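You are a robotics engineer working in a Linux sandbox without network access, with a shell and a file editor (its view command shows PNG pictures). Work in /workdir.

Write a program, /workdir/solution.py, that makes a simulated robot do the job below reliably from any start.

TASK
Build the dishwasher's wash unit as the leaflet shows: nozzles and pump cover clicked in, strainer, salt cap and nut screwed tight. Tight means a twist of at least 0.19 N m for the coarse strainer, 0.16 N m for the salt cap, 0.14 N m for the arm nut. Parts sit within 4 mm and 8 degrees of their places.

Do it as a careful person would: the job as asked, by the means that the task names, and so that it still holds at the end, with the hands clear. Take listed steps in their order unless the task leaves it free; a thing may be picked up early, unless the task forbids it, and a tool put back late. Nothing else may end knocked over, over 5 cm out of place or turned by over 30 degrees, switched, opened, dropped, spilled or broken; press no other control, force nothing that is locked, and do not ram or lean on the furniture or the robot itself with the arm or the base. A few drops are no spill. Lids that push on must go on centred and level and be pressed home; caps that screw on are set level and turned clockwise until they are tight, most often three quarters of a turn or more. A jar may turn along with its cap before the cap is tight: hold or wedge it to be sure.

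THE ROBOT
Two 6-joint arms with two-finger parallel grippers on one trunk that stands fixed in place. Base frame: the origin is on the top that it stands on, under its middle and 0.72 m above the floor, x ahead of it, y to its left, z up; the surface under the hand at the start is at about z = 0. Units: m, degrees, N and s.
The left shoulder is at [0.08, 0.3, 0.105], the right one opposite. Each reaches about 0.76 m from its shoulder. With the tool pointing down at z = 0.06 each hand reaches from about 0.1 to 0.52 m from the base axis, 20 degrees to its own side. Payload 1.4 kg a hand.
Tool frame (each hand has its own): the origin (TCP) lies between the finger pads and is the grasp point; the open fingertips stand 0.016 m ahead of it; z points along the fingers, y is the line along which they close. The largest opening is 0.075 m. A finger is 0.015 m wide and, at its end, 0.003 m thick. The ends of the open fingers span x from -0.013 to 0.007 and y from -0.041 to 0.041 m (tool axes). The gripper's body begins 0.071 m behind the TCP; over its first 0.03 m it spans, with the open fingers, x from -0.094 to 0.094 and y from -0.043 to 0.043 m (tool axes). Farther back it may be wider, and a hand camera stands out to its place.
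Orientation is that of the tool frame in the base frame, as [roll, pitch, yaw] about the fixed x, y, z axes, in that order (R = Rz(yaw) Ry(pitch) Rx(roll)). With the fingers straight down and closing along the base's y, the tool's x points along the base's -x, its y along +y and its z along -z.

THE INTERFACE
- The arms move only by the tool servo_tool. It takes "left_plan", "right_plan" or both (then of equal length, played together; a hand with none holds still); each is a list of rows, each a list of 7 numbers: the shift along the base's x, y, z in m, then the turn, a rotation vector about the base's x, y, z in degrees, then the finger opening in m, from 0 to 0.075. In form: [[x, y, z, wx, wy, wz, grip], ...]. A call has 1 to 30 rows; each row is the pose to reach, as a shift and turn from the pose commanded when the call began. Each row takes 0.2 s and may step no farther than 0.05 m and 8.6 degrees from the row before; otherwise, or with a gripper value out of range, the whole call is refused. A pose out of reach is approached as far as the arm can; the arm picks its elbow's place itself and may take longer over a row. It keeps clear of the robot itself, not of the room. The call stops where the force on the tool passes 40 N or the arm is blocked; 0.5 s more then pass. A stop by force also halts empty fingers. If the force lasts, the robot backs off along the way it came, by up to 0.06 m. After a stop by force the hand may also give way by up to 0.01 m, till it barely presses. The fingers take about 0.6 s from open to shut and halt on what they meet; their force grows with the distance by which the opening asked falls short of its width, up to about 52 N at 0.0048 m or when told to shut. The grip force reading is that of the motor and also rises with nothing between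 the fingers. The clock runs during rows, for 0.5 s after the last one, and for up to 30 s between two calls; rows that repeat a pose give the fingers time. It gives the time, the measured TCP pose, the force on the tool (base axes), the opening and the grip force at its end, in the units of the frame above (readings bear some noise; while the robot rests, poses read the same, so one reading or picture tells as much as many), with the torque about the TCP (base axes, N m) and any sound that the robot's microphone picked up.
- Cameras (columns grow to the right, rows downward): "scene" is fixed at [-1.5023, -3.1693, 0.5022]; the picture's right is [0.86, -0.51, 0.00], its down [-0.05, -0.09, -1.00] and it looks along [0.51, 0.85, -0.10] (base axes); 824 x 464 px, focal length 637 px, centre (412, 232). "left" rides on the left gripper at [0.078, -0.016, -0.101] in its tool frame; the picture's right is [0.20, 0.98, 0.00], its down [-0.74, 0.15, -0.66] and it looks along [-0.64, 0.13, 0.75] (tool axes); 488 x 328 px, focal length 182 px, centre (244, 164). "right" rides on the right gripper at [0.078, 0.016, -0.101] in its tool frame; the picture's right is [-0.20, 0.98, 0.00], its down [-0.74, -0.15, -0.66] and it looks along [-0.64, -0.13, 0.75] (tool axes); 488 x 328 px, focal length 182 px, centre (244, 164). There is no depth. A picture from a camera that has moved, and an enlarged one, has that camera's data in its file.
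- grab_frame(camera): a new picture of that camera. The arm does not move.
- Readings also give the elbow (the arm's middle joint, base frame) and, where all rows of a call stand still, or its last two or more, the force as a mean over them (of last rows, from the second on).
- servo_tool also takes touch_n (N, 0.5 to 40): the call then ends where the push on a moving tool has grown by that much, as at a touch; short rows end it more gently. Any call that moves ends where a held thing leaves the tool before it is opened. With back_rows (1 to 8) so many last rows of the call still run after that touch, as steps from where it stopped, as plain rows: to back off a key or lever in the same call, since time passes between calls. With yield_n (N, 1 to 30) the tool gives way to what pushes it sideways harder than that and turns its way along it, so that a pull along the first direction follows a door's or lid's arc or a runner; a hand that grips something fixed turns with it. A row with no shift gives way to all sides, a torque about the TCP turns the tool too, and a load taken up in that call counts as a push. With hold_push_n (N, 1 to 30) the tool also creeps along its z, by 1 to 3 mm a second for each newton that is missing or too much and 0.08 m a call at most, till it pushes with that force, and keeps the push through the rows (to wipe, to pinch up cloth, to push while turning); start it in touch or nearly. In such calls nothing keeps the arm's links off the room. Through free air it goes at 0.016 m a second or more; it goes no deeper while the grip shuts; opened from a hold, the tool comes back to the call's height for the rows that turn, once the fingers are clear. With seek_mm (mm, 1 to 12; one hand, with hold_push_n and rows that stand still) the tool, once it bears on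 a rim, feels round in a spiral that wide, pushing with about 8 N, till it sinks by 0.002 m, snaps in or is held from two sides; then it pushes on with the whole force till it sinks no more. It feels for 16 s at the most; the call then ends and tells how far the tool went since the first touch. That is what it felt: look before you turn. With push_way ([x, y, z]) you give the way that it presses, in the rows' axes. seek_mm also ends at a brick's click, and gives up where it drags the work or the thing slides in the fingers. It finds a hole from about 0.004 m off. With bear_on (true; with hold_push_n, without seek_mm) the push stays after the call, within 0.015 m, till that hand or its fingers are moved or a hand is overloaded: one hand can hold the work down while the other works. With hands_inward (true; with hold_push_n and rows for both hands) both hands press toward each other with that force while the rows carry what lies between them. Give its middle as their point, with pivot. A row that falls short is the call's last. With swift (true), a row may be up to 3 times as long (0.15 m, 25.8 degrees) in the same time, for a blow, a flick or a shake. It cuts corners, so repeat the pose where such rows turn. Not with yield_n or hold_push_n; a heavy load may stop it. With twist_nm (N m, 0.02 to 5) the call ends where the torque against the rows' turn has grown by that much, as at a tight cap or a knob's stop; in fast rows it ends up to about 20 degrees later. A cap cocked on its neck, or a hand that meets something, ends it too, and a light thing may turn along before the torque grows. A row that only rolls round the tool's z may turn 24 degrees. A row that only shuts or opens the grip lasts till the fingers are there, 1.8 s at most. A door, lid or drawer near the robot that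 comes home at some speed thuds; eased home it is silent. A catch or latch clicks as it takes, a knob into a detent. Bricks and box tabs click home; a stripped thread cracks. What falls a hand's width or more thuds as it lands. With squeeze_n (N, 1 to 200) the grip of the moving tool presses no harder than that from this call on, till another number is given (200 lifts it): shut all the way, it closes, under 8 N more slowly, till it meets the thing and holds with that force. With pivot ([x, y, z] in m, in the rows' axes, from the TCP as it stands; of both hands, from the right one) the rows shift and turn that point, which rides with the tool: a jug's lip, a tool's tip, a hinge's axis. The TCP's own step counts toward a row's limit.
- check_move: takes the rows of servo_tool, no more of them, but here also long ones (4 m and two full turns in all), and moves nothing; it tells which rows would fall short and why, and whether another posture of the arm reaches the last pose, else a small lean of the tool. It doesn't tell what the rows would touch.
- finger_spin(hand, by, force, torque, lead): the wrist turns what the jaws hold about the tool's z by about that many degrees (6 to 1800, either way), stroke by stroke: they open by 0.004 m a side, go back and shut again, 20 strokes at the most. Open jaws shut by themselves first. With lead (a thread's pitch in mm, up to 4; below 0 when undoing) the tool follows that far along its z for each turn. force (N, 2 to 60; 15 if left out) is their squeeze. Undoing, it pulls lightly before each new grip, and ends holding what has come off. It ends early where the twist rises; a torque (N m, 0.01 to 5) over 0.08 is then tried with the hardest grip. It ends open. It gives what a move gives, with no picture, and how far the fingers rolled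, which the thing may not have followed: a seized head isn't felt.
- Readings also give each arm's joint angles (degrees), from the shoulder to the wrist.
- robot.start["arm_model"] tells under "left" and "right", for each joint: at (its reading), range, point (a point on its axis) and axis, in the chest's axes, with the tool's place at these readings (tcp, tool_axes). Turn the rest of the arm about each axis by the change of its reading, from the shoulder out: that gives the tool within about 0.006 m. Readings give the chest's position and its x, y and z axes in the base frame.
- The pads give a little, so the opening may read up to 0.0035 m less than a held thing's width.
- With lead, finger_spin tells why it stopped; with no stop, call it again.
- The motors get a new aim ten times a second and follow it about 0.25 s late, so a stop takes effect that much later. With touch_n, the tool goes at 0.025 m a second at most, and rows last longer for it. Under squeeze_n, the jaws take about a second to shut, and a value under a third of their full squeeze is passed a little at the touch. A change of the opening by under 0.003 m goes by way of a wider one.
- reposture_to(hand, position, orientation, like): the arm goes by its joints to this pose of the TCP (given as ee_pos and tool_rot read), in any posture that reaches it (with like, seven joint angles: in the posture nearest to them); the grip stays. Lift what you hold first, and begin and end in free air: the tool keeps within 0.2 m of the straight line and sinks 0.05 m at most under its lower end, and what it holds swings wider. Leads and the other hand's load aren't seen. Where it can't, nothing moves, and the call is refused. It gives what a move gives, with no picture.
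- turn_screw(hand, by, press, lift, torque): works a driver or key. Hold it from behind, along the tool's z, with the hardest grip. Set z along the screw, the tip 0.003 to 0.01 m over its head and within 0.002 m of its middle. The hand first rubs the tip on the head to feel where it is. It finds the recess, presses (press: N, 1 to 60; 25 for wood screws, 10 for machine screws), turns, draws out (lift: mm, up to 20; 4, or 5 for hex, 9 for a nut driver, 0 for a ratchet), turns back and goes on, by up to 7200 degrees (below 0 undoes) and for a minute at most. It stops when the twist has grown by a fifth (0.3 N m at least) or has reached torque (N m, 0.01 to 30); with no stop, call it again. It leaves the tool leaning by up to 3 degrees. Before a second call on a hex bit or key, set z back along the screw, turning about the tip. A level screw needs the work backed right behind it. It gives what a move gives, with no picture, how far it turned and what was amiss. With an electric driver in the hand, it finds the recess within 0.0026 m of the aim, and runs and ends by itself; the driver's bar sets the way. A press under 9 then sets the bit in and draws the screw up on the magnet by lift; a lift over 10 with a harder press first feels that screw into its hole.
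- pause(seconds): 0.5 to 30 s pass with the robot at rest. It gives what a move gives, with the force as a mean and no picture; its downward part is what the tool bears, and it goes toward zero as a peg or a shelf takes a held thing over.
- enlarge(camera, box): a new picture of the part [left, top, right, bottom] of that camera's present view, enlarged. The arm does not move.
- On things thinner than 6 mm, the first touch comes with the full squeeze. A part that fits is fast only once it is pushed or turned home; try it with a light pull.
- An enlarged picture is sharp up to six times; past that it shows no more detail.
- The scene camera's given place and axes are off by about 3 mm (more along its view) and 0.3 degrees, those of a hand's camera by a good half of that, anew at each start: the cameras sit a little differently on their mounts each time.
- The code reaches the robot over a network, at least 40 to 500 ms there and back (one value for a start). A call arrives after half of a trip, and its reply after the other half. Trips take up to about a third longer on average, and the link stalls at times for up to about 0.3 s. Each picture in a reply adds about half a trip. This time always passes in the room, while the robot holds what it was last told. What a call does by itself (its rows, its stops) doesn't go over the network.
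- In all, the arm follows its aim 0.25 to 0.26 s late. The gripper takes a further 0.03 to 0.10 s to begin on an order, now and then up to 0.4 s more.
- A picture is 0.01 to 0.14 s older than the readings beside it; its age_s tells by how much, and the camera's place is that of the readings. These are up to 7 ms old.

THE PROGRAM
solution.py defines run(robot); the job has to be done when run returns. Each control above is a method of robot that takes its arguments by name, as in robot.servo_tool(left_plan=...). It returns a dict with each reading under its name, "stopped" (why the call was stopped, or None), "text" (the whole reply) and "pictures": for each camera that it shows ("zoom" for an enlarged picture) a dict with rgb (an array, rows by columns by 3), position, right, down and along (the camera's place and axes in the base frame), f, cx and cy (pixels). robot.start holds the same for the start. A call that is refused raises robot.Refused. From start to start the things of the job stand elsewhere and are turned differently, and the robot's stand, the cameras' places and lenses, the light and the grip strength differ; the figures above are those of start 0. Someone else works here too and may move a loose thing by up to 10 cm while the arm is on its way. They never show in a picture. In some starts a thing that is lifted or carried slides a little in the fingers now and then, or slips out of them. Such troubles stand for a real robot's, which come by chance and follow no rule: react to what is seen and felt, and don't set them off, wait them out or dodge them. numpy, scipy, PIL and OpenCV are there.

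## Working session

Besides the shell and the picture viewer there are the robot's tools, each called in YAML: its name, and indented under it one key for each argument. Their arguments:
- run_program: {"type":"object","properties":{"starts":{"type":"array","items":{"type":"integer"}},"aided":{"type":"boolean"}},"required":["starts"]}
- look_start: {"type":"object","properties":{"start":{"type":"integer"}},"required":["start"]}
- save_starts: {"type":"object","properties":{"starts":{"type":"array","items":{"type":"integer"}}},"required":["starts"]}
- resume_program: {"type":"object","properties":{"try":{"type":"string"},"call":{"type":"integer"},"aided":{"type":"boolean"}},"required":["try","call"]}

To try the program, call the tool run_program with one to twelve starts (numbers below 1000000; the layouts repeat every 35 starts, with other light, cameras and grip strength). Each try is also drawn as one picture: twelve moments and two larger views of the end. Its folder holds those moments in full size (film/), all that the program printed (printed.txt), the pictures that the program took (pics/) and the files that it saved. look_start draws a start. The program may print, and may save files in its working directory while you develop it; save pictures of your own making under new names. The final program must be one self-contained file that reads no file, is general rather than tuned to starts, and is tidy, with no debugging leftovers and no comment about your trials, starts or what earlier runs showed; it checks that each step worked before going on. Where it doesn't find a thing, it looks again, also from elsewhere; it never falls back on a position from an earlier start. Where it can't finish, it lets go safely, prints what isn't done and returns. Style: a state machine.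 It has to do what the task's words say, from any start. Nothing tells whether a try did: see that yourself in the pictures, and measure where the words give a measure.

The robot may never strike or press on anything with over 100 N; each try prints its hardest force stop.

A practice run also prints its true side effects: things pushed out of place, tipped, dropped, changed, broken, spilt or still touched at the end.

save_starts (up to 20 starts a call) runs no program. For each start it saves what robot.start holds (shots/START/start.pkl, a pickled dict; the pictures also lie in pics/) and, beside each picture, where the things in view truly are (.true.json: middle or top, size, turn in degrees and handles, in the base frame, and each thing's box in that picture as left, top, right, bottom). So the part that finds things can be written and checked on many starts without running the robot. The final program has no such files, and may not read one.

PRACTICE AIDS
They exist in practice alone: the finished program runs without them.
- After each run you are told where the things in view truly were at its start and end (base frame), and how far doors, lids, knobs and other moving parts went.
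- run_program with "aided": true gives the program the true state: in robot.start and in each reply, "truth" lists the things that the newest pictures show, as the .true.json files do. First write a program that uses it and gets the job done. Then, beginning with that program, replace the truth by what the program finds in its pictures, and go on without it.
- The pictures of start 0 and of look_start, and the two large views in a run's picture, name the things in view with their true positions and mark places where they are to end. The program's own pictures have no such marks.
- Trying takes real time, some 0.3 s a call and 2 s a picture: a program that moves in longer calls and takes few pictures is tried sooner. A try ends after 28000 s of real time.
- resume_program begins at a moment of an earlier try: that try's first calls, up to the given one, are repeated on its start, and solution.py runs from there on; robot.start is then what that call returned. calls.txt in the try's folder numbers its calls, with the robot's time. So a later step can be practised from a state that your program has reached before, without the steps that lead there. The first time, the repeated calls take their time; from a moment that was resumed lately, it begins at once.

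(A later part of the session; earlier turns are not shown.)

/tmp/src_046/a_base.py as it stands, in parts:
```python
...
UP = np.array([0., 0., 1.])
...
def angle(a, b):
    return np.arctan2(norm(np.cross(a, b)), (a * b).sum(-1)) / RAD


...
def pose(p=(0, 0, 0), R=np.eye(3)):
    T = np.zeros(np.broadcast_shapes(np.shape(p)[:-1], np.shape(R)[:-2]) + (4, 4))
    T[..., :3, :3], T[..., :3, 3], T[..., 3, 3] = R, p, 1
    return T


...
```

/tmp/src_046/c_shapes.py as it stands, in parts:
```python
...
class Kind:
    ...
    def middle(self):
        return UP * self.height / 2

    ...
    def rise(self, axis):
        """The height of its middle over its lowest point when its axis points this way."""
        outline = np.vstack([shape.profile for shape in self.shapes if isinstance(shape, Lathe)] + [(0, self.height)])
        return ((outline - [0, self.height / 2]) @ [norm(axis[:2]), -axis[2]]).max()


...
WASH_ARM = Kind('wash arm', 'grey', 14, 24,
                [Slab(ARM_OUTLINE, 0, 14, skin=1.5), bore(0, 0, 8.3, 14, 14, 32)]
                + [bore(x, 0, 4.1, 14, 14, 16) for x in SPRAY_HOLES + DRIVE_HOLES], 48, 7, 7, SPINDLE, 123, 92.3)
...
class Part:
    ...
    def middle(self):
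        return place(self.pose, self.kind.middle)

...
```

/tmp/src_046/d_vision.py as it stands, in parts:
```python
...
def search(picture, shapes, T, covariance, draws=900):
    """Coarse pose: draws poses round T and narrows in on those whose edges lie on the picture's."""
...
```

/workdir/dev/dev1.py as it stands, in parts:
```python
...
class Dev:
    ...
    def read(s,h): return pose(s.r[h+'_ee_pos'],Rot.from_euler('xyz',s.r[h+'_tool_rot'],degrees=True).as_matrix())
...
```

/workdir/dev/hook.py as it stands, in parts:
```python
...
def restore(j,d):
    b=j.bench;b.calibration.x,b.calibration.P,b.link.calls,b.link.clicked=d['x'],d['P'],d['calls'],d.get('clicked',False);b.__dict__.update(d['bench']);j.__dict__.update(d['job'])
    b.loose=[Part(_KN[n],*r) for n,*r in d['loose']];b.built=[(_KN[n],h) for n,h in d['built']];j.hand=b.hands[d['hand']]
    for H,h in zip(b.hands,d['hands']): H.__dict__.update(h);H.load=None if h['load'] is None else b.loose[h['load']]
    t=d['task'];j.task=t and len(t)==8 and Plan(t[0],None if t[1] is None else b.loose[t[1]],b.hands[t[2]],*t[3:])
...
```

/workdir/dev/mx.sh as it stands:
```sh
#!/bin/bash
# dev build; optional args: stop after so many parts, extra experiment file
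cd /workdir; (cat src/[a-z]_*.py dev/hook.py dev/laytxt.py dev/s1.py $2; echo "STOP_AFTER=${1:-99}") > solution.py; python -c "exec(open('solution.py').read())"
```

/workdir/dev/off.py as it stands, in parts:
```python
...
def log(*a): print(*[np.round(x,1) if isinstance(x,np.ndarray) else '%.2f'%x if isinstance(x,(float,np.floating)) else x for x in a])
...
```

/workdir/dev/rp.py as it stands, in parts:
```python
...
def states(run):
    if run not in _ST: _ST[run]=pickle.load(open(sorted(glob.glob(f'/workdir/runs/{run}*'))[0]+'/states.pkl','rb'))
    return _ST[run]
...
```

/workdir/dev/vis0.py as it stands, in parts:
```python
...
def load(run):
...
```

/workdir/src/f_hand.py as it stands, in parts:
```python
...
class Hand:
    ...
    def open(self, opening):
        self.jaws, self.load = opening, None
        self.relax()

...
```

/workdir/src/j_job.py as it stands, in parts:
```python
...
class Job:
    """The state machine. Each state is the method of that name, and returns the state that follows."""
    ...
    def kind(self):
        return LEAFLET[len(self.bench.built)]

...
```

resume_program:
  try: "046_start86"
  call: 739
  aided: true

```text
start 86: the program ran to its end; ended at 1443 s after 190 calls; force stops 0; side effects: none; picture: runs/047_start86/film.png
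truly, at the start (base frame, m): sump plate middle [0.292, -0.023, 0.062], turned 124.0 degrees; check valve middle [0.399, 0.293, 0.023], turned -13.0 degrees; mesh sleeve middle [0.221, 0.382, 0.02], turned 106.0 degrees; arm pillar middle [0.347, 0.438, 0.031], turned -118.0 degrees; bearing ring middle [0.4, -0.29, 0.02], turned -90.0 degrees; wash arm middle [0.509, -0.028, 0.019], turned -93.0 degrees; thrust washer middle [0.4, -0.38, 0.018], turned -90.0 degrees; pump cover middle [0.24, 0.299, 0.022], turned 13.0 degrees; coarse strainer middle [0.503, 0.384, 0.038], turned 57.0 degrees; salt cap middle [0.577, 0.276, 0.011], turned -116.0 degrees; arm nut middle [0.501, -0.265, 0.019], turned -41.0 degrees; spray nozzle middle [0.306, -0.493, 0.011], turned -28.0 degrees; spray nozzle middle [0.451, -0.395, 0.019], turned 33.0 degrees; spray nozzle middle [0.442, -0.208, 0.011], turned 94.0 degrees; spray nozzle middle [0.529, -0.384, 0.011], turned 170.0 degrees; sump board middle [0.38, 0.285, 0.012], turned -90.0 degrees
truly, at the end (base frame, m): sump plate middle [0.291, -0.019, 0.062], turned 119.0 degrees; check valve middle [0.213, 0.024, 0.039], turned -87.0 degrees; mesh sleeve middle [0.366, -0.071, 0.042], turned -33.0 degrees; arm pillar middle [0.292, -0.019, 0.053], turned -170.0 degrees; wash arm middle [0.291, -0.018, 0.099], turned -62.0 degrees; thrust washer middle [0.291, -0.019, 0.108], turned -54.0 degrees; pump cover middle [0.285, -0.108, 0.039], turned -117.0 degrees; coarse strainer middle [0.366, -0.071, 0.054], turned 162.0 degrees; salt cap middle [0.287, 0.072, 0.033], turned -101.0 degrees; arm nut middle [0.291, -0.019, 0.121], turned 99.0 degrees; spray nozzle middle [0.269, 0.024, 0.109], turned 96.0 degrees; spray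 nozzle middle [0.233, 0.091, 0.11], turned -95.0 degrees; spray nozzle middle [0.349, -0.128, 0.109], turned 76.0 degrees; drive nozzle middle [0.215, 0.125, 0.109], turned 36.0 degrees; spray nozzle middle [0.251, 0.057, 0.109], turned 161.0 degrees; spray nozzle middle [0.331, -0.095, 0.109], turned -101.0 degrees
The wash unit is built.
built 19 calls 929 cpu 90 real 13:46 1938
847|1289 TROUBLE GRIP the fingers met something on their way down
```

```bash
cd /workdir; W=150 dev/lg 047_start86 739 930 'inspect|settle|==|^[0-9|]* (sight|seat|press) |strain'
```

```text
739|1093 plan spray nozzle right cost 21.9 lean -112 hole 124 rest [118.2  -9.2   7.5] at [ 185.8 -275.8    7.6]
743|1113 recheck 0.57 [-4.1 -0.6 -1.3] tilt 94 TRUE [ 195. -274.    7.] y85 t90
746|1118 close [2.  1.4 5. ] F 11.00
747|1119 shut 13.40 35.90
748|1119 held 0.69 0.57 [ 0.5 -0.5 -0.   1.   2.6  0. ]
748|1119 grip off 0.69 -1.63 -4.54
751|1122 close [1.  1.  4.8] F 10.00
752|1124 shut 13.90 33.80
753|1124 held 0.69 0.49 [ 0.  -0.5 -0.7 -0.4  2.7  0. ]
753|1124 grip off 0.69 -0.64 -4.28
756|1128 close [0.5 0.9 5.4] F 10.20
757|1129 shut 13.40 35.40
759|1131 held 0.69 0.68 [ 0.1 -0.7 -0.8  1.5  3.   0. ]
762|1138 held 0.81 0.82 [ 0.4  0.1  0.1 -0.5  0.9 -0. ]
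767|1146 set down [ 0.1 -1.3 -1.7] F 4.50
770|1149 plan spray nozzle right cost 14.4 lean -45 hole 124 rest None at [116.  -21.6   6.9]
773|1161 recheck 0.49 [ 2.9  2.  -0.6] tilt 89 TRUE [124. -21.   7.] y169 t90
777|1166 close [-0.9  0.2  1.3] F 11.20
778|1168 shut 13.10 35.00
779|1168 held 0.70 0.71 [ 1.1 -0.5 -2.8  0.2  0.2 -0. ]
779|1168 grip off 0.70 -1.48 1.03
781|1170 held 0.66 0.70 [-0.2 -0.1 -0.9 -0.1  0.1 -0. ]
782|1170 carry cost 7.6 heading 75.00 7.50
786|1177 held 0.69 0.70 [ 0.1  0.   0.2 -0.3 -0.6 -0. ]
788|1180 near [-0.2 -0.2] 107.51 F -0.20
789|1182 lower 100.30 [-0.   0.8] 102.54 F 0.10 
802|1204  # servo_tool  heard: snap
802|1204 eased [1.  0.7] 99.11 F -0.70 tips 16.5 probe 0
807|1207 check spray nozzle 0.64 [ 0.2 -1.1  1.5] tilt 1.4 TRUE [252.  99. 110.] y-104 t2
807|1207 plan drive nozzle right cost 0.5 lean 5 hole -162 rest None at [ 198.4 -369.8   11.1]
811|1220 recheck 0.67 [-0.8  2.6  0.4] tilt 0 TRUE [ 210. -366.   11.] y8 t0
815|1226 close [ 0.1  0.8 -1.2] F -0.70
816|1227 shut 13.30 35.90
817|1227 held 0.89 0.89 [-0.2 -0.7  0.3  0.3  0.5 -0. ]
817|1227 grip off 0.89 -1.01 0.95
819|1230 held 0.90 0.90 [ 0.1  0.  -0.1  0.2  0.1  0. ]
820|1230 carry cost 0.4 heading 285.00 120.00
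824|1235 held 0.86 0.86 [ 0.  -0.  -0.  -0.1  0.  -0. ]
826|1239 near [ 0.3 -0. ] 107.52 F -0.90
827|1241 lower 100.30 [-0.4 -0.2] 99.90 F 0.60 
831|1247  # servo_tool  heard: snap
832|1249 eased [-1.  -0.6] 101.49 F -0.30 tips 14.1 probe 0
837|1252 check drive nozzle 0.76 [0.1 0.3 0.5] tilt 1.9 TRUE [ 341. -173.  109.] y107 t2
837|1252 plan drive nozzle right cost 43.5 lean 142 hole 162 rest [113.8 -30.8   7.5] at [ 208.4 -276.4   11. ]
840|1270 recheck 0.47 [ 4.1  6.5 -5.9] tilt 180 TRUE [ 221. -270.   11.] y111 t180 old
840|1270 plan drive nozzle right cost 48.0 lean 142 hole 162 rest [113.8 -30.8   7.5] at [ 212.5 -269.9    5.1]
843|1284 recheck 0.44 [ 0.9  0.8 -0.3] tilt 180 TRUE [ 221. -270.   11.] y111 t180 old
847|1289 close [1.  0.9 6.1] F 16.00
847|1289 TROUBLE GRIP the fingers met something on their way down
848|1291 plan drive nozzle right cost 48.7 lean -180 hole 162 rest [116. -84.  22.] at [ 213.4 -269.     4.8]
849|1291 not allowed 13 right hand would fall short: row 4, 5, 6, 7, 8, 9, 10, 11, 12, 13 (row 4: the arm would meet the robot's body; short by 0.002 
850|1291 not allowed 13 right hand would fall short: row 3, 4, 5, 6, 7, 8, 9, 10, 11, 12, 13 (row 3: the arm would meet the robot's body; short by 0.0
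853|1307 recheck 0.49 [-2.3 -0.1  6.5] tilt 180 TRUE [ 221. -270.   11.] y111 t180 old
856|1311 close [-0.2 -0.7 -1.2] F 0.30
857|1313 shut 13.20 35.50
858|1313 held 0.67 0.69 [ 0.8 -0.4 -0.   0.7  0.1  0. ]
858|1313 grip off 0.67 1.45 1.41
860|1315 held 0.77 0.74 [ 0.4  0.1 -0.5  0.5 -0.1  0. ]
863|1320 held 0.71 0.69 [ 0.2 -0.  -0.2  0.2 -0.1 -0. ]
867|1325 set down [-0.4  0.4  0.2] F 2.10
870|1330 plan drive nozzle right cost 43.5 lean 142 hole 162 rest [113.8 -30.8   7.5] at [116.6 -84.6  11.9]
873|1347 recheck 0.62 [-2.6  0.2 -2.5] tilt 180 TRUE [124. -85.  12.] y130 t178 old
875|1351 close [-0.4  0.2  1.1] F 4.40
876|1352 shut 13.40 35.60
877|1352 held 0.47 0.62 [ 1.6 -0.2 -2.9 -2.5 -4.6  0. ]
877|1352 grip off 0.62 1.12 0.71
879|1354 held 0.68 0.68 [ 0.1  0.   0.4 -0.5  0.4  0. ]
882|1362 held 0.54 0.54 [ 0.2 -0.   0.6 -0.1  0.4 -0. ]
885|1367 set down [ 0.3  1.6 -0. ] F 1.30
888|1371 plan drive nozzle left cost 9.5 lean -45 hole 162 rest None at [116.7 -18.8   7.9]
892|1384 recheck 0.49 [ 1.2 -2.7 -0.9] tilt 89 TRUE [124. -22.   8.] y167 t90
895|1389 close [ 0.1 -0.2 -1. ] F 2.50
896|1390 shut 13.30 35.60
897|1390 held 0.73 0.71 [ 0.1 -0.2 -1.1  0.3 -0.6  0. ]
897|1390 grip off 0.73 0.69 0.21
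899|1392 held 0.71 0.73 [ 0.1 -0.   0.3 -0.4 -0.6 -0. ]
900|1392 carry cost 8.6 heading 82.50 7.50
904|1399 held 0.73 0.73 [ 0.1 -0.1  0.4 -0.3 -0.1  0. ]
906|1403 near [-0.  -0.3] 108.56 F -0.70
907|1405 lower 100.30 [1.2 0.7] 102.34 F 1.00 
913|1414  # servo_tool  heard: snap
914|1416 eased [1.3 0.4] 99.99 F 0.00 tips 17.3 probe 0
919|1418 check drive nozzle 0.73 [-0.2  0.9 -0.2] tilt 1.7 TRUE [242. 135. 109.] y26 t2
919|1418 turning right 0.35 -10.79 0.21 3
922|1429 arm 0.89 -10.88
924|1432 close [-0.6 -0.1  0.4] F 0.00
```

```bash
cd /workdir && export OMP_NUM_THREADS=1 && cat > /tmp/t5.py <<'E'
exec(open('dev/off.py').read())
import os,re as _re
out=[]
for d in sorted(glob.glob('runs/04[3467]_*')):
    try: S=pickle.load(open(d+'/states.pkl','rb'))
    except Exception as e: continue
    L=open(d+'/log.txt').read().split('\n')
    for s in S:
        if s[0]!='GRIP': continue
        j=Job(Fake)
        try: restore(j,s[1])
        except Exception as e: continue
        p=j.task.part
        if p.kind is WASH_ARM: continue
        sunk=p.kind.rise(p.pose[:3,2])-p.middle[2];c=s[1]['calls']
        if sunk>2.5:
            nxt=[l.split(' ',1)[1][:60] for l in L if l and l.split('|')[0].isdigit() and c<int(l.split('|')[0])<=c+7 and _re.search(' (close|held|TROUBLE) ',l)][:2]
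            out.append((sunk,d[5:],c,p.kind.name,int(angle(p.pose[:3,2],UP)),nxt))
for o in sorted(out,reverse=True)[:30]: print('%.1f'%o[0],*o[1:])
E
python /tmp/t5.py
```

```text
6.2 047_start86 843 drive nozzle 179 ['close [1.  0.9 6.1] F 16.00', 'TROUBLE GRIP the fingers met something on their way down']
5.5 044_start45 825 drive nozzle 0 ['close [-0.4 -0.2 -0.2] F 0.30', 'held 0.76 0.75 [-0.2 -0.7  0.6 -0.5  1.8  0. ]']
4.6 043_start66 105 pump impeller 0 ['close [-0.5 -0.6  0.1] F 1.00', 'held 0.73 0.75 [ 0.7 -0.1  0.2  0.5 -0.1 -0. ]']
3.9 044_start45 900 drive nozzle 0 ['close [-0.8 -0.4 -0.8] F 0.40', 'held 0.84 0.84 [-0.3 -0.6  1.2  0.7  0.7 -0. ]']
3.8 044_start45 84 mesh sleeve 0 ['close [ 0.2  0.2 -2.7] F -0.10', 'held 0.72 0.71 [0.2 0.4 0.5 0.1 0.  0. ]']
3.7 044_start45 715 spray nozzle 0 ['close [ 0.2  0.2 -0.1] F -0.50', 'held 0.82 0.81 [ 0.6 -0.6  0.8 -0.5  1.4 -0. ]']
3.7 046_start81 602 spray nozzle 0 ['close [-0.  -0.4 -0.4] F 0.40', 'held 0.83 0.83 [-0.7  0.2  2.9  0.1  0.5 -0. ]']
3.7 046_start88 646 spray nozzle 0 ['close [ 0.1 -0.6 -0.5] F 0.00', 'held 0.79 0.78 [ 0.2 -0.5  1.6 -0.2 -0.7  0. ]']
3.2 046_start85 109 pump impeller 0 ['close [-0.8 -0.1  0.1] F -1.20', 'held 0.86 0.82 [ 0.4  0.4  2.5 -0.1  0.3 -0. ]']
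3.1 044_start45 245 coarse strainer 0 ['close [-0.5  1.4  1.8] F -1.20']
3.1 043_start67 484 arm nut 6 ['close [0.9 1.5 3.3] F 3.80', 'held 0.63 0.68 [-2.  -0.4  0.9  0.7  0.3 -0. ]']
2.8 043_start55 309 arm pillar 0 ['close [ 0.3  0.1 -0.5] F 1.80', 'held 0.89 0.71 [ 0.1 -0.3  0.7  0.6  0.4 -0. ]']
2.7 043_start74 728 drive nozzle 89 ['close [-0.4  0.2  4. ] F 7.70', 'held 0.40 0.50 [-8.5 -1.1 -6.9 -1.4 -1.1 -0. ]']
2.7 043_start60 680 spray nozzle 90 ['close [ 1.4 -0.4  1.6] F 2.70', 'held 0.86 0.86 [ 1.  -0.6  0.8 -0.1  0.5  0. ]']
2.6 043_start58 593 spray nozzle 0 ['close [0.3 0.3 0. ] F -0.60', 'held 0.81 0.81 [-0.3  0.5  3.8 -0.1  0.4  0. ]']
```

```bash
cd /workdir && ls -d runs/04[346]_* | sed 's/.*start//' | python -c "
import sys,collections;c=collections.Counter(int(x)%35 for x in sys.stdin);print([l for l in range(35) if not c[l]],[l for l in c if c[l]>1])"; dev/mx.sh; rm -rf /tmp/src_048; cp -r src /tmp/src_048; grep -n CAP dev/hook.py | head -3
```

```text
[7, 24] [6, 17, 11]
40:_S=[];_J=[None];_T=[0];CAP=2600
45:    if state.name=='NEXT' and len(j.bench.built)>=STOP_AFTER or j.bench.link.readings['time_s']>_T[0]+CAP: raise SystemExit
```

run_program:
  starts: [112,129,117,121,128,107,109,114,119,131,132,137]

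```text
start 112: the program ran to its end; ended at 1575 s after 970 calls; force stops 0; side effects: none; picture: runs/048_start112/film.png
truly, at the start (base frame, m): sump plate middle [0.268, 0.069, 0.062], turned -25.0 degrees; check valve middle [0.443, 0.283, 0.023], turned -16.0 degrees; pump impeller middle [0.525, 0.276, 0.014], turned 166.0 degrees; mesh sleeve middle [0.373, 0.383, 0.028], turned 12.0 degrees; arm pillar middle [0.564, 0.412, 0.031], turned 92.0 degrees; bearing ring middle [0.43, -0.253, 0.02], turned -89.0 degrees; wash arm middle [0.499, -0.004, 0.019], turned -90.0 degrees; thrust washer middle [0.432, -0.343, 0.018], turned -89.0 degrees; pump cover middle [0.293, 0.372, 0.025], turned -81.0 degrees; coarse strainer middle [0.387, 0.522, 0.03], turned -111.0 degrees; salt cap middle [0.514, 0.349, 0.017], turned 174.0 degrees; arm nut middle [0.263, -0.458, 0.011], turned -50.0 degrees; spray nozzle middle [0.462, -0.302, 0.019], turned -93.0 degrees; spray nozzle middle [0.54, -0.314, 0.011], turned 123.0 degrees; spray nozzle middle [0.516, -0.354, 0.019], turned -52.0 degrees; drive nozzle middle [0.427, -0.383, 0.019], turned 97.0 degrees
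truly, at the end (base frame, m): sump plate middle [0.275, 0.072, 0.062], turned -29.0 degrees; mesh sleeve middle [0.184, 0.077, 0.042], turned -139.0 degrees; wash arm middle [0.275, 0.072, 0.099], turned -26.0 degrees; thrust washer middle [0.275, 0.072, 0.108], turned 143.0 degrees; pump cover middle [0.233, 0.151, 0.039], turned -74.0 degrees; coarse strainer middle [0.184, 0.077, 0.054], turned -28.0 degrees; salt cap middle [0.327, -0.003, 0.033], turned -162.0 degrees; arm nut middle [0.275, 0.072, 0.121], turned 74.0 degrees; spray nozzle middle [0.197, 0.11, 0.11], turned -18.0 degrees; spray nozzle middle [0.318, 0.051, 0.109], turned -169.0 degrees; spray nozzle middle [0.231, 0.093, 0.109], turned -152.0 degrees; spray nozzle middle [0.352, 0.035, 0.109], turned 113.0 degrees; spray nozzle middle [0.163, 0.126, 0.11], turned 131.0 degrees; spray nozzle middle [0.386, 0.018, 0.109], turned -94.0 degrees; drive nozzle middle [0.42, 0.002, 0.11], turned -153.0 degrees; tall hoop middle [0.3, -0.54, 0.064], turned -90.0 degrees
The wash unit is built.
built 19 calls 970 cpu 168 real 14:22 2366
648|1008 BACK OFF spray nozzle 1 117.53 -0.60
672|1041 TROUBLE the spray nozzle is not where it was 0.22
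731|1151 BACK OFF spray nozzle 1 103.75 -5.40
737|1155 TROUBLE check failed spray nozzle 0.62 [-0.5  0.2  0.3] 1.37
827|1308 TROUBLE the drive nozzle is not where it was 0.00
835|1329 TROUBLE the drive nozzle is not where it was 0.16
848|1357 TROUBLE GRIP the fingers met something on their way down
906|1469 TROUBLE the drive nozzle is not where it was 0.24

start 129: the program ran to its end; ended at 1567 s after 1128 calls; force stops 0; side effects: none; picture: runs/048_start129/film.png
truly, at the start (base frame, m): sump plate middle [0.222, -0.109, 0.062], turned 86.0 degrees; mesh sleeve middle [0.124, 0.129, 0.02], turned 166.0 degrees; arm pillar middle [0.451, 0.04, 0.014], turned -91.0 degrees; bearing ring middle [0.383, -0.405, 0.02], turned -89.0 degrees; wash arm middle [0.442, -0.145, 0.019], turned -81.0 degrees; thrust washer middle [0.385, -0.495, 0.018], turned -89.0 degrees; pump cover middle [0.379, 0.308, 0.022], turned -76.0 degrees; coarse strainer middle [0.566, 0.202, 0.03], turned 8.0 degrees; salt cap middle [0.453, 0.216, 0.019], turned 132.0 degrees; arm nut middle [0.229, -0.499, 0.015], turned -31.0 degrees; spray nozzle middle [0.35, -0.359, 0.019], turned -99.0 degrees; spray nozzle middle [0.531, -0.352, 0.011], turned -51.0 degrees; spray nozzle middle [0.358, -0.25, 0.011], turned 106.0 degrees; spray nozzle middle [0.476, -0.509, 0.019], turned 6.0 degrees; drive nozzle middle [0.543, -0.274, 0.011], turned -59.0 degrees; sump board middle [0.384, 0.186, 0.012], turned -90.0 degrees
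truly, at the end (base frame, m): sump plate middle [0.219, -0.107, 0.062], turned 84.0 degrees; mesh sleeve middle [0.25, -0.194, 0.042], turned 37.0 degrees; wash arm middle [0.219, -0.107, 0.099], turned -91.0 degrees; coarse strainer middle [0.25, -0.193, 0.054], turned 84.0 degrees; salt cap middle [0.268, -0.03, 0.033], turned 166.0 degrees; spray nozzle middle [0.531, -0.352, 0.011], turned -51.0 degrees; drive nozzle middle [0.492, -0.405, 0.011], turned -169.0 degrees; drive nozzle middle [0.543, -0.274, 0.011], turned -59.0 degrees; nozzle board middle [0.362, -0.45, 0.01], turned -88.0 degrees; sump board middle [0.384, 0.186, 0.012], turned -90.0 degrees; tall hoop middle [0.3, -0.69, 0.064], turned -90.0 degrees; low hoop middle [0.3, -0.724, 0.048], turned -90.0 degrees; low hoop middle [0.3, -0.758, 0.048], turned -90.0 degrees; cutlery holder middle [0.43, -0.735, 0.051], turned 0.0 degrees; arm rest middle [0.442, -0.145, 0.006], turned -81.0 degrees; tall hoop middle [0.3, -0.792, 0.064], turned -90.0 degrees
Not done: spray nozzle, drive nozzle, drive nozzle (no spray nozzle is to be found).
built 16 calls 1128 cpu 149 real 14:22 2083
414|570 TROUBLE CARRY the wash arm slipped out
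709|943 BACK OFF spray nozzle 1 117.85 -0.60

start 117: the program ran to its end; ended at 1225 s after 882 calls; force stops 0; side effects: none; picture: runs/048_start117/film.png
truly, at the start (base frame, m): sump plate middle [0.255, -0.147, 0.062], turned -89.0 degrees; check valve middle [0.432, 0.154, 0.023], turned 1.0 degrees; mesh sleeve middle [0.255, 0.221, 0.028], turned 86.0 degrees; arm pillar middle [0.321, 0.253, 0.039], turned 9.0 degrees; wash arm middle [0.395, -0.13, 0.019], turned -90.0 degrees; thrust washer middle [0.266, -0.471, 0.018], turned -90.0 degrees; coarse strainer middle [0.108, 0.079, 0.03], turned -5.0 degrees; salt cap middle [0.041, -0.124, 0.011], turned -58.0 degrees; spray nozzle middle [0.429, -0.52, 0.008], turned -95.0 degrees; spray nozzle middle [0.449, -0.359, 0.011], turned 92.0 degrees; spray nozzle middle [0.381, -0.376, 0.011], turned 22.0 degrees; drive nozzle middle [0.326, -0.336, 0.019], turned -178.0 degrees; sump board middle [0.311, 0.182, 0.012], turned -92.0 degrees; arm rest middle [0.395, -0.13, 0.006], turned -90.0 degrees; dishwasher spares carton middle [0.605, 0.29, 0.045], turned -94.0 degrees; nozzle board middle [0.246, -0.425, 0.01], turned -90.0 degrees
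truly, at the end (base frame, m): sump plate middle [0.255, -0.149, 0.062], turned -92.0 degrees; mesh sleeve middle [0.217, -0.066, 0.042], turned 21.0 degrees; arm pillar middle [0.255, -0.149, 0.053], turned 21.0 degrees; wash arm middle [0.255, -0.149, 0.099], turned -91.0 degrees; thrust washer middle [0.255, -0.149, 0.108], turned 62.0 degrees; pump cover middle [0.305, -0.076, 0.039], turned -83.0 degrees; coarse strainer middle [0.218, -0.066, 0.054], turned 157.0 degrees; salt cap middle [0.212, -0.229, 0.033], turned 107.0 degrees; arm nut middle [0.255, -0.149, 0.121], turned -98.0 degrees; spray nozzle middle [0.252, -0.273, 0.11], turned 37.0 degrees; spray nozzle middle [0.256, -0.101, 0.11], turned -8.0 degrees; drive nozzle middle [0.258, 0.013, 0.109], turned 40.0 degrees; spray nozzle middle [0.257, -0.063, 0.109], turned -82.0 degrees; spray nozzle middle [0.257, -0.025, 0.11], turned 86.0 degrees; spray nozzle middle [0.253, -0.235, 0.109], turned 36.0 degrees; drive nozzle middle [0.251, -0.311, 0.109], turned 122.0 degrees
The wash unit is built.
built 19 calls 882 cpu 94 real 14:22 2093
81|132 TROUBLE GRIP the mesh sleeve slipped out
550|814 BACK OFF spray nozzle 1 119.47 0.20
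744|1059 BACK OFF drive nozzle 1 115.43 -0.80
761|1079 BACK OFF drive nozzle 2 116.19 -0.70
779|1098 BACK OFF drive nozzle 3 115.02 0.00
834|1164 BACK OFF drive nozzle 1 118.12 -0.80
849|1182 BACK OFF drive nozzle 2 118.88 -0.50

start 121: the program ran to its end; ended at 1334 s after 916 calls; force stops 0; side effects: none; picture: runs/048_start121/film.png
truly, at the start (base frame, m): sump plate middle [0.292, -0.023, 0.062], turned 124.0 degrees; check valve middle [0.399, 0.293, 0.023], turned -13.0 degrees; mesh sleeve middle [0.221, 0.382, 0.02], turned 106.0 degrees; arm pillar middle [0.347, 0.438, 0.031], turned -118.0 degrees; bearing ring middle [0.4, -0.29, 0.02], turned -90.0 degrees; wash arm middle [0.509, -0.028, 0.019], turned -93.0 degrees; thrust washer middle [0.4, -0.38, 0.018], turned -90.0 degrees; pump cover middle [0.24, 0.299, 0.022], turned 13.0 degrees; coarse strainer middle [0.503, 0.384, 0.038], turned 57.0 degrees; salt cap middle [0.577, 0.276, 0.011], turned -116.0 degrees; arm nut middle [0.501, -0.265, 0.019], turned -41.0 degrees; spray nozzle middle [0.306, -0.493, 0.011], turned -28.0 degrees; spray nozzle middle [0.451, -0.395, 0.019], turned 33.0 degrees; spray nozzle middle [0.442, -0.208, 0.011], turned 94.0 degrees; spray nozzle middle [0.529, -0.384, 0.011], turned 170.0 degrees; sump board middle [0.38, 0.285, 0.012], turned -90.0 degrees
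truly, at the end (base frame, m): sump plate middle [0.291, -0.02, 0.062], turned 122.0 degrees; check valve middle [0.211, 0.018, 0.039], turned -86.0 degrees; mesh sleeve middle [0.369, -0.068, 0.042], turned -30.0 degrees; arm pillar middle [0.291, -0.02, 0.053], turned -176.0 degrees; wash arm middle [0.292, -0.02, 0.099], turned -59.0 degrees; thrust washer middle [0.292, -0.02, 0.108], turned -50.0 degrees; pump cover middle [0.29, -0.109, 0.039], turned -114.0 degrees; coarse strainer middle [0.369, -0.069, 0.054], turned 160.0 degrees; salt cap middle [0.282, 0.071, 0.033], turned -107.0 degrees; arm nut middle [0.291, -0.02, 0.121], turned 96.0 degrees; spray nozzle middle [0.227, 0.086, 0.11], turned -97.0 degrees; drive nozzle middle [0.208, 0.118, 0.109], turned -58.0 degrees; spray nozzle middle [0.247, 0.053, 0.109], turned 66.0 degrees; spray nozzle middle [0.267, 0.021, 0.109], turned -117.0 degrees; tall hoop middle [0.3, -0.59, 0.064], turned -90.0 degrees; sump board middle [0.38, 0.285, 0.012], turned -90.0 degrees
The wash unit is built.
built 19 calls 916 cpu 121 real 14:22 2156
175|239 BACK OFF salt cap 1 45.43 -0.70
301|447 BACK OFF pump cover 1 47.68 -0.10
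740|1066 BACK OFF spray nozzle 1 108.30 -4.20
746|1070 TROUBLE check failed spray nozzle 0.64 [ 0.5 -0.9  2.2] 2.45
788|1130 BACK OFF drive nozzle 1 118.37 -0.20
879|1282 BACK OFF drive nozzle 1 110.27 -2.80
885|1286 TROUBLE check failed drive nozzle 0.67 [ 0.1 -0.3  2. ] 1.67

start 128: the program ran to its end; ended at 1112 s after 941 calls; force stops 0; side effects: none; picture: runs/048_start128/film.png
truly, at the start (base frame, m): sump plate middle [0.31, 0.186, 0.062], turned -90.0 degrees; check valve middle [0.264, 0.619, 0.023], turned -41.0 degrees; pump impeller middle [0.449, 0.725, 0.014], turned 165.0 degrees; mesh sleeve middle [0.502, 0.617, 0.02], turned -173.0 degrees; bearing ring middle [0.398, -0.04, 0.02], turned -94.0 degrees; wash arm middle [0.451, 0.216, 0.019], turned -90.0 degrees; thrust washer middle [0.392, -0.13, 0.018], turned -94.0 degrees; pump cover middle [0.083, 0.493, 0.017], turned 124.0 degrees; coarse strainer middle [0.214, 0.724, 0.03], turned -144.0 degrees; salt cap middle [0.432, 0.452, 0.019], turned -126.0 degrees; arm nut middle [0.469, -0.145, 0.019], turned 123.0 degrees; spray nozzle middle [0.285, 0.026, 0.011], turned -65.0 degrees; spray nozzle middle [0.143, 0.011, 0.011], turned -60.0 degrees; spray nozzle middle [0.154, -0.098, 0.011], turned -107.0 degrees; drive nozzle middle [0.396, -0.09, 0.019], turned 131.0 degrees; spray nozzle middle [0.168, 0.095, 0.011], turned 81.0 degrees
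truly, at the end (base frame, m): sump plate middle [0.308, 0.186, 0.062], turned -92.0 degrees; mesh sleeve middle [0.271, 0.269, 0.042], turned -172.0 degrees; arm pillar middle [0.308, 0.186, 0.053], turned -107.0 degrees; wash arm middle [0.308, 0.186, 0.099], turned -92.0 degrees; pump cover middle [0.358, 0.26, 0.039], turned 85.0 degrees; coarse strainer middle [0.271, 0.269, 0.054], turned -72.0 degrees; salt cap middle [0.266, 0.105, 0.033], turned -151.0 degrees; arm nut middle [0.308, 0.186, 0.121], turned -129.0 degrees; spray nozzle middle [0.307, 0.138, 0.109], turned -21.0 degrees; spray nozzle middle [0.31, 0.234, 0.11], turned -74.0 degrees; spray nozzle middle [0.306, 0.1, 0.109], turned -67.0 degrees; drive nozzle middle [0.304, 0.024, 0.109], turned 114.0 degrees; spray nozzle middle [0.312, 0.31, 0.109], turned 139.0 degrees; spray nozzle middle [0.311, 0.272, 0.109], turned 46.0 degrees; spray nozzle middle [0.305, 0.062, 0.109], turned 139.0 degrees; drive nozzle middle [0.313, 0.348, 0.109], turned 79.0 degrees
The wash unit is built.
built 19 calls 941 cpu 99 real 14:22 1963
564|703 BACK OFF spray nozzle 1 123.75 -0.10
615|749 BACK OFF spray nozzle 1 114.67 -0.30
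627|761 BACK OFF spray nozzle 2 115.38 -0.60
640|773 BACK OFF spray nozzle 3 113.48 -0.20
877|1046 BACK OFF drive nozzle 1 117.09 -2.10

start 107: the program ran to its end; ended at 966 s after 799 calls; force stops 0; side effects: none; picture: runs/048_start107/film.png
truly, at the start (base frame, m): sump plate middle [0.235, 0.007, 0.062], turned -156.0 degrees; mesh sleeve middle [0.461, 0.459, 0.02], turned -70.0 degrees; arm pillar middle [0.333, 0.333, 0.039], turned 95.0 degrees; bearing ring middle [0.467, -0.317, 0.02], turned -88.0 degrees; wash arm middle [0.495, -0.02, 0.019], turned -87.0 degrees; thrust washer middle [0.47, -0.407, 0.018], turned -88.0 degrees; pump cover middle [0.497, 0.271, 0.025], turned 76.0 degrees; coarse strainer middle [0.426, 0.37, 0.038], turned -13.0 degrees; salt cap middle [0.312, 0.494, 0.011], turned -32.0 degrees; arm nut middle [0.584, -0.372, 0.016], turned -180.0 degrees; spray nozzle middle [0.409, -0.466, 0.011], turned 63.0 degrees; drive nozzle middle [0.309, -0.278, 0.011], turned -68.0 degrees; spray nozzle middle [0.292, -0.468, 0.011], turned -91.0 degrees; drive nozzle middle [0.484, -0.259, 0.011], turned -131.0 degrees; sump board middle [0.38, 0.285, 0.012], turned -90.0 degrees; nozzle board middle [0.448, -0.363, 0.01], turned -88.0 degrees
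truly, at the end (base frame, m): sump plate middle [0.233, 0.008, 0.062], turned -157.0 degrees; check valve middle [0.183, -0.066, 0.039], turned 54.0 degrees; mesh sleeve middle [0.293, 0.076, 0.042], turned -109.0 degrees; arm pillar middle [0.233, 0.008, 0.053], turned 31.0 degrees; bearing ring middle [0.233, 0.008, 0.088], turned 62.0 degrees; wash arm middle [0.233, 0.008, 0.099], turned -155.0 degrees; thrust washer middle [0.233, 0.008, 0.108], turned -8.0 degrees; pump cover middle [0.321, -0.007, 0.039], turned 24.0 degrees; coarse strainer middle [0.293, 0.076, 0.054], turned 95.0 degrees; salt cap middle [0.142, 0.013, 0.033], turned -95.0 degrees; arm nut middle [0.233, 0.008, 0.121], turned -37.0 degrees; spray nozzle middle [0.345, 0.061, 0.109], turned 108.0 degrees; spray nozzle middle [0.311, 0.044, 0.109], turned -167.0 degrees; spray nozzle middle [0.277, 0.028, 0.11], turned -165.0 degrees; drive nozzle middle [0.379, 0.077, 0.109], turned -50.0 degrees; tall hoop middle [0.3, -0.59, 0.064], turned -90.0 degrees
The wash unit is built.
built 19 calls 799 cpu 74 real 14:22 1748
647|806 BACK OFF spray nozzle 1 120.21 0.60
666|827 BACK OFF spray nozzle 2 120.81 -0.50
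716|884 BACK OFF spray nozzle 1 120.92 0.40

start 109: the program ran to its end; ended at 1151 s after 898 calls; force stops 0; side effects: none; picture: runs/048_start109/film.png
truly, at the start (base frame, m): sump plate middle [0.339, 0.062, 0.062], turned -90.0 degrees; mesh sleeve middle [0.413, 0.402, 0.028], turned -2.0 degrees; arm pillar middle [0.389, 0.235, 0.031], turned -104.0 degrees; bearing ring middle [0.4, -0.19, 0.02], turned -90.0 degrees; wash arm middle [0.495, 0.07, 0.019], turned -90.0 degrees; thrust washer middle [0.4, -0.28, 0.018], turned -90.0 degrees; pump cover middle [0.357, 0.554, 0.017], turned 155.0 degrees; coarse strainer middle [0.479, 0.506, 0.034], turned -73.0 degrees; salt cap middle [0.463, 0.326, 0.019], turned 8.0 degrees; spray nozzle middle [0.446, -0.116, 0.011], turned -16.0 degrees; spray nozzle middle [0.545, -0.061, 0.011], turned -101.0 degrees; spray nozzle middle [0.517, -0.254, 0.011], turned 129.0 degrees; spray nozzle middle [0.565, -0.247, 0.011], turned -40.0 degrees; nozzle board middle [0.38, -0.235, 0.01], turned -90.0 degrees; sump board middle [0.38, 0.385, 0.012], turned -90.0 degrees; tall hoop middle [0.3, -0.49, 0.064], turned -90.0 degrees
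truly, at the end (base frame, m): sump plate middle [0.339, 0.061, 0.062], turned -94.0 degrees; check valve middle [0.382, -0.017, 0.039], turned 141.0 degrees; mesh sleeve middle [0.304, 0.145, 0.042], turned -145.0 degrees; wash arm middle [0.339, 0.061, 0.099], turned -94.0 degrees; thrust washer middle [0.339, 0.061, 0.108], turned 106.0 degrees; pump cover middle [0.392, 0.133, 0.039], turned 158.0 degrees; coarse strainer middle [0.304, 0.146, 0.054], turned -7.0 degrees; salt cap middle [0.294, -0.018, 0.033], turned -101.0 degrees; arm nut middle [0.339, 0.061, 0.121], turned -53.0 degrees; spray nozzle middle [0.342, 0.109, 0.11], turned -36.0 degrees; spray nozzle middle [0.348, 0.184, 0.11], turned -129.0 degrees; drive nozzle middle [0.351, 0.223, 0.109], turned -58.0 degrees; spray nozzle middle [0.33, -0.063, 0.109], turned -5.0 degrees; spray nozzle middle [0.345, 0.147, 0.11], turned 46.0 degrees; drive nozzle middle [0.328, -0.101, 0.109], turned 25.0 degrees; tall hoop middle [0.3, -0.49, 0.064], turned -90.0 degrees
The wash unit is built.
built 19 calls 898 cpu 98 real 14:22 1925
128|190 TROUBLE the mesh sleeve is not where it was 0.02
586|784 BACK OFF spray nozzle 1 119.98 -0.10
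853|1100 BACK OFF drive nozzle 1 118.85 0.50
869|1118 BACK OFF drive nozzle 2 118.66 -0.30

start 114: the program ran to its end; ended at 1079 s after 831 calls; force stops 0; side effects: none; picture: runs/048_start114/film.png
truly, at the start (base frame, m): sump plate middle [0.299, 0.052, 0.062], turned -4.0 degrees; pump impeller middle [0.448, 0.338, 0.022], turned -122.0 degrees; mesh sleeve middle [0.525, 0.19, 0.024], turned -88.0 degrees; arm pillar middle [0.218, 0.338, 0.014], turned -89.0 degrees; bearing ring middle [0.4, -0.29, 0.02], turned -90.0 degrees; wash arm middle [0.495, -0.03, 0.019], turned -90.0 degrees; thrust washer middle [0.4, -0.38, 0.018], turned -90.0 degrees; pump cover middle [0.354, 0.493, 0.017], turned 170.0 degrees; coarse strainer middle [0.57, 0.431, 0.03], turned -118.0 degrees; salt cap middle [0.239, 0.215, 0.015], turned -98.0 degrees; arm nut middle [0.431, -0.514, 0.011], turned 126.0 degrees; spray nozzle middle [0.459, -0.443, 0.011], turned -58.0 degrees; drive nozzle middle [0.439, -0.248, 0.019], turned 142.0 degrees; spray nozzle middle [0.428, -0.34, 0.019], turned -49.0 degrees; drive nozzle middle [0.295, -0.492, 0.011], turned -108.0 degrees; sump board middle [0.38, 0.285, 0.012], turned -90.0 degrees
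truly, at the end (base frame, m): sump plate middle [0.303, 0.054, 0.062], turned -7.0 degrees; check valve middle [0.383, 0.092, 0.039], turned -83.0 degrees; mesh sleeve middle [0.217, 0.024, 0.042], turned -152.0 degrees; wash arm middle [0.304, 0.054, 0.099], turned 172.0 degrees; thrust washer middle [0.303, 0.054, 0.108], turned -173.0 degrees; pump cover middle [0.235, 0.111, 0.039], turned 150.0 degrees; coarse strainer middle [0.217, 0.024, 0.054], turned -36.0 degrees; salt cap middle [0.38, 0.004, 0.033], turned -167.0 degrees; arm nut middle [0.303, 0.054, 0.121], turned -54.0 degrees; spray nozzle middle [0.427, 0.037, 0.109], turned -5.0 degrees; spray nozzle middle [0.351, 0.047, 0.11], turned 90.0 degrees; spray nozzle middle [0.218, 0.065, 0.11], turned -40.0 degrees; drive nozzle middle [0.464, 0.032, 0.109], turned 173.0 degrees; spray nozzle middle [0.389, 0.042, 0.11], turned -124.0 degrees; spray nozzle middle [0.256, 0.06, 0.11], turned 113.0 degrees; spray nozzle middle [0.181, 0.07, 0.11], turned 29.0 degrees
The wash unit is built.
built 19 calls 831 cpu 79 real 14:22 1843
301|400 TROUBLE GRIP the arm pillar slipped out
686|909 TROUBLE CARRY the spray nozzle slipped out
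794|1033 BACK OFF drive nozzle 1 123.19 -0.20

start 119: the program ran to its end; ended at 925 s after 791 calls; force stops 0; side effects: none; picture: runs/048_start119/film.png
truly, at the start (base frame, m): sump plate middle [0.319, 0.19, 0.062], turned 87.0 degrees; mesh sleeve middle [0.268, 0.502, 0.028], turned 79.0 degrees; bearing ring middle [0.39, -0.082, 0.02], turned -90.0 degrees; wash arm middle [0.471, 0.183, 0.019], turned -89.0 degrees; thrust washer middle [0.391, -0.172, 0.018], turned -90.0 degrees; pump cover middle [0.394, 0.666, 0.017], turned 69.0 degrees; coarse strainer middle [0.559, 0.508, 0.03], turned -160.0 degrees; arm nut middle [0.147, -0.066, 0.011], turned -179.0 degrees; spray nozzle middle [0.39, -0.256, 0.011], turned -163.0 degrees; spray nozzle middle [0.527, -0.125, 0.011], turned -172.0 degrees; spray nozzle middle [0.477, -0.192, 0.019], turned -25.0 degrees; spray nozzle middle [0.459, -0.068, 0.019], turned 178.0 degrees; spray nozzle middle [0.318, -0.259, 0.011], turned -112.0 degrees; drive nozzle middle [0.544, 0.018, 0.011], turned -46.0 degrees; tall hoop middle [0.3, -0.39, 0.064], turned -90.0 degrees; cutlery holder middle [0.43, -0.435, 0.051], turned 0.0 degrees
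truly, at the end (base frame, m): sump plate middle [0.323, 0.194, 0.062], turned 83.0 degrees; mesh sleeve middle [0.352, 0.107, 0.042], turned -87.0 degrees; arm pillar middle [0.323, 0.194, 0.053], turned -16.0 degrees; wash arm middle [0.323, 0.193, 0.099], turned 83.0 degrees; pump cover middle [0.266, 0.125, 0.039], turned 24.0 degrees; coarse strainer middle [0.352, 0.107, 0.054], turned -58.0 degrees; arm nut middle [0.323, 0.194, 0.121], turned -21.0 degrees; spray nozzle middle [0.334, 0.279, 0.109], turned 161.0 degrees; spray nozzle middle [0.339, 0.316, 0.109], turned 101.0 degrees; drive nozzle middle [0.343, 0.354, 0.109], turned 17.0 degrees; tall hoop middle [0.3, -0.39, 0.064], turned -90.0 degrees; tall hoop middle [0.3, -0.492, 0.064], turned -90.0 degrees; low hoop middle [0.3, -0.424, 0.048], turned -90.0 degrees; low hoop middle [0.3, -0.458, 0.048], turned -90.0 degrees; tall hoop middle [0.3, -0.526, 0.064], turned -90.0 degrees; low hoop middle [0.3, -0.56, 0.048], turned -90.0 degrees
The wash unit is built.
built 19 calls 791 cpu 78 real 14:22 1655
720|854 BACK OFF drive nozzle 1 119.88 -0.30

start 131: the program ran to its end; ended at 1111 s after 850 calls; force stops 0; side effects: none; picture: runs/048_start131/film.png
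truly, at the start (base frame, m): sump plate middle [0.343, 0.065, 0.062], turned -87.0 degrees; check valve middle [0.569, 0.362, 0.015], turned -177.0 degrees; mesh sleeve middle [0.472, 0.468, 0.028], turned 129.0 degrees; arm pillar middle [0.308, 0.241, 0.031], turned -125.0 degrees; bearing ring middle [0.4, -0.19, 0.02], turned -90.0 degrees; wash arm middle [0.497, 0.058, 0.019], turned -88.0 degrees; thrust washer middle [0.4, -0.28, 0.018], turned -90.0 degrees; pump cover middle [0.42, 0.265, 0.022], turned -10.0 degrees; coarse strainer middle [0.168, 0.268, 0.03], turned 84.0 degrees; salt cap middle [0.499, 0.378, 0.019], turned -170.0 degrees; arm nut middle [0.303, -0.387, 0.011], turned -28.0 degrees; spray nozzle middle [0.548, -0.229, 0.011], turned 63.0 degrees; spray nozzle middle [0.524, -0.168, 0.011], turned -28.0 degrees; drive nozzle middle [0.454, -0.298, 0.019], turned 169.0 degrees; drive nozzle middle [0.477, -0.148, 0.019], turned 57.0 degrees; nozzle board middle [0.38, -0.235, 0.01], turned -90.0 degrees
truly, at the end (base frame, m): sump plate middle [0.343, 0.064, 0.062], turned -91.0 degrees; mesh sleeve middle [0.305, 0.146, 0.042], turned 68.0 degrees; arm pillar middle [0.343, 0.064, 0.053], turned -127.0 degrees; wash arm middle [0.343, 0.064, 0.099], turned 88.0 degrees; thrust washer middle [0.343, 0.064, 0.108], turned -80.0 degrees; pump cover middle [0.392, 0.138, 0.039], turned -25.0 degrees; coarse strainer middle [0.305, 0.147, 0.054], turned -122.0 degrees; salt cap middle [0.301, -0.017, 0.033], turned 134.0 degrees; arm nut middle [0.343, 0.064, 0.121], turned 165.0 degrees; spray nozzle middle [0.339, -0.06, 0.109], turned 122.0 degrees; spray nozzle middle [0.345, 0.15, 0.109], turned -56.0 degrees; spray nozzle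 middle [0.346, 0.188, 0.109], turned 172.0 degrees; drive nozzle middle [0.347, 0.226, 0.109], turned 14.0 degrees; spray nozzle middle [0.341, -0.022, 0.109], turned -94.0 degrees; spray nozzle middle [0.342, 0.016, 0.109], turned 53.0 degrees; spray nozzle middle [0.344, 0.112, 0.109], turned -137.0 degrees
The wash unit is built.
built 19 calls 850 cpu 79 real 14:22 1906
567|783 BACK OFF spray nozzle 1 118.53 -0.60
737|969 BACK OFF drive nozzle 1 119.41 0.10
758|992 BACK OFF drive nozzle 2 120.59 0.00
816|1069 BACK OFF drive nozzle 1 120.79 -0.50

start 132: the program ran to its end; ended at 1265 s after 825 calls; force stops 0; side effects: none; picture: runs/048_start132/film.png
truly, at the start (base frame, m): sump plate middle [0.271, 0.007, 0.062], turned -56.0 degrees; check valve middle [0.431, 0.28, 0.023], turned 24.0 degrees; pump impeller middle [0.363, 0.466, 0.022], turned -83.0 degrees; mesh sleeve middle [0.274, 0.492, 0.025], turned 11.0 degrees; arm pillar middle [0.248, 0.205, 0.031], turned 96.0 degrees; bearing ring middle [0.4, -0.24, 0.02], turned -90.0 degrees; wash arm middle [0.469, 0.031, 0.019], turned -88.0 degrees; thrust washer middle [0.4, -0.33, 0.018], turned -90.0 degrees; pump cover middle [0.466, 0.365, 0.025], turned 173.0 degrees; coarse strainer middle [0.432, 0.47, 0.038], turned -64.0 degrees; salt cap middle [0.334, 0.257, 0.017], turned -126.0 degrees; arm nut middle [0.457, -0.341, 0.019], turned -15.0 degrees; spray nozzle middle [0.416, -0.423, 0.011], turned 16.0 degrees; spray nozzle middle [0.448, -0.256, 0.019], turned -128.0 degrees; spray nozzle middle [0.522, -0.336, 0.011], turned 162.0 degrees; nozzle board middle [0.38, -0.285, 0.01], turned -90.0 degrees
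truly, at the end (base frame, m): sump plate middle [0.269, 0.006, 0.062], turned -58.0 degrees; mesh sleeve middle [0.191, 0.054, 0.042], turned -94.0 degrees; arm pillar middle [0.269, 0.007, 0.053], turned 49.0 degrees; wash arm middle [0.269, 0.006, 0.099], turned -57.0 degrees; thrust washer middle [0.269, 0.006, 0.108], turned 117.0 degrees; pump cover middle [0.269, 0.095, 0.039], turned 165.0 degrees; coarse strainer middle [0.191, 0.054, 0.054], turned 2.0 degrees; salt cap middle [0.279, -0.084, 0.033], turned -36.0 degrees; arm nut middle [0.269, 0.006, 0.121], turned 75.0 degrees; spray nozzle middle [0.242, 0.046, 0.111], turned 113.0 degrees; spray nozzle middle [0.295, -0.034, 0.11], turned 15.0 degrees; spray nozzle middle [0.316, -0.066, 0.11], turned -94.0 degrees; drive nozzle middle [0.358, -0.129, 0.109], turned -104.0 degrees; spray nozzle middle [0.2, 0.11, 0.11], turned -120.0 degrees; spray nozzle middle [0.337, -0.097, 0.11], turned -83.0 degrees; spray nozzle middle [0.221, 0.078, 0.109], turned 134.0 degrees
The wash unit is built.
built 19 calls 825 cpu 75 real 14:22 2042
702|1092 BACK OFF spray nozzle 1 118.38 -0.30
789|1212 BACK OFF drive nozzle 1 126.33 -0.70

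start 137: the program ran to its end; ended at 1046 s after 839 calls; force stops 0; side effects: none; picture: runs/048_start137/film.png
truly, at the start (base frame, m): sump plate middle [0.34, -0.08, 0.062], turned -90.0 degrees; check valve middle [0.351, 0.106, 0.015], turned 138.0 degrees; mesh sleeve middle [0.557, 0.257, 0.02], turned -96.0 degrees; arm pillar middle [0.522, 0.101, 0.014], turned 31.0 degrees; bearing ring middle [0.366, -0.341, 0.02], turned -90.0 degrees; wash arm middle [0.495, -0.08, 0.019], turned -90.0 degrees; thrust washer middle [0.366, -0.431, 0.018], turned -90.0 degrees; pump cover middle [0.399, 0.42, 0.017], turned 151.0 degrees; coarse strainer middle [0.108, 0.134, 0.03], turned 67.0 degrees; arm nut middle [0.373, -0.276, 0.015], turned 0.0 degrees; spray nozzle middle [0.431, -0.377, 0.019], turned -128.0 degrees; spray nozzle middle [0.45, -0.216, 0.011], turned -6.0 degrees; spray nozzle middle [0.419, -0.335, 0.019], turned -97.0 degrees; drive nozzle middle [0.403, -0.54, 0.007], turned -167.0 degrees; spray nozzle middle [0.549, -0.375, 0.011], turned -158.0 degrees; sump board middle [0.38, 0.235, 0.012], turned -90.0 degrees
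truly, at the end (base frame, m): sump plate middle [0.335, -0.079, 0.062], turned -93.0 degrees; check valve middle [0.379, -0.157, 0.039], turned 110.0 degrees; mesh sleeve middle [0.3, 0.005, 0.042], turned 147.0 degrees; arm pillar middle [0.336, -0.079, 0.053], turned -19.0 degrees; bearing ring middle [0.336, -0.079, 0.088], turned 32.0 degrees; wash arm middle [0.335, -0.079, 0.099], turned -94.0 degrees; thrust washer middle [0.335, -0.079, 0.108], turned 61.0 degrees; pump cover middle [0.387, -0.007, 0.039], turned 105.0 degrees; coarse strainer middle [0.3, 0.005, 0.054], turned -171.0 degrees; salt cap middle [0.291, -0.159, 0.033], turned -143.0 degrees; arm nut middle [0.335, -0.079, 0.121], turned 39.0 degrees; spray nozzle middle [0.327, -0.203, 0.109], turned -77.0 degrees; spray nozzle middle [0.338, -0.031, 0.109], turned 26.0 degrees; spray nozzle middle [0.329, -0.165, 0.109], turned -50.0 degrees; drive nozzle middle [0.346, 0.083, 0.109], turned 131.0 degrees; spray nozzle middle [0.341, 0.007, 0.109], turned -72.0 degrees
The wash unit is built.
built 19 calls 839 cpu 99 real 14:22 1908
647|808 BACK OFF spray nozzle 1 118.89 -1.30
669|830 TROUBLE the spray nozzle is not where it was 0.00
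714|888 TROUBLE the drive nozzle is not where it was 0.00
750|938 BACK OFF drive nozzle 1 118.27 -0.60
772|959 BACK OFF drive nozzle 2 119.04 0.20
```

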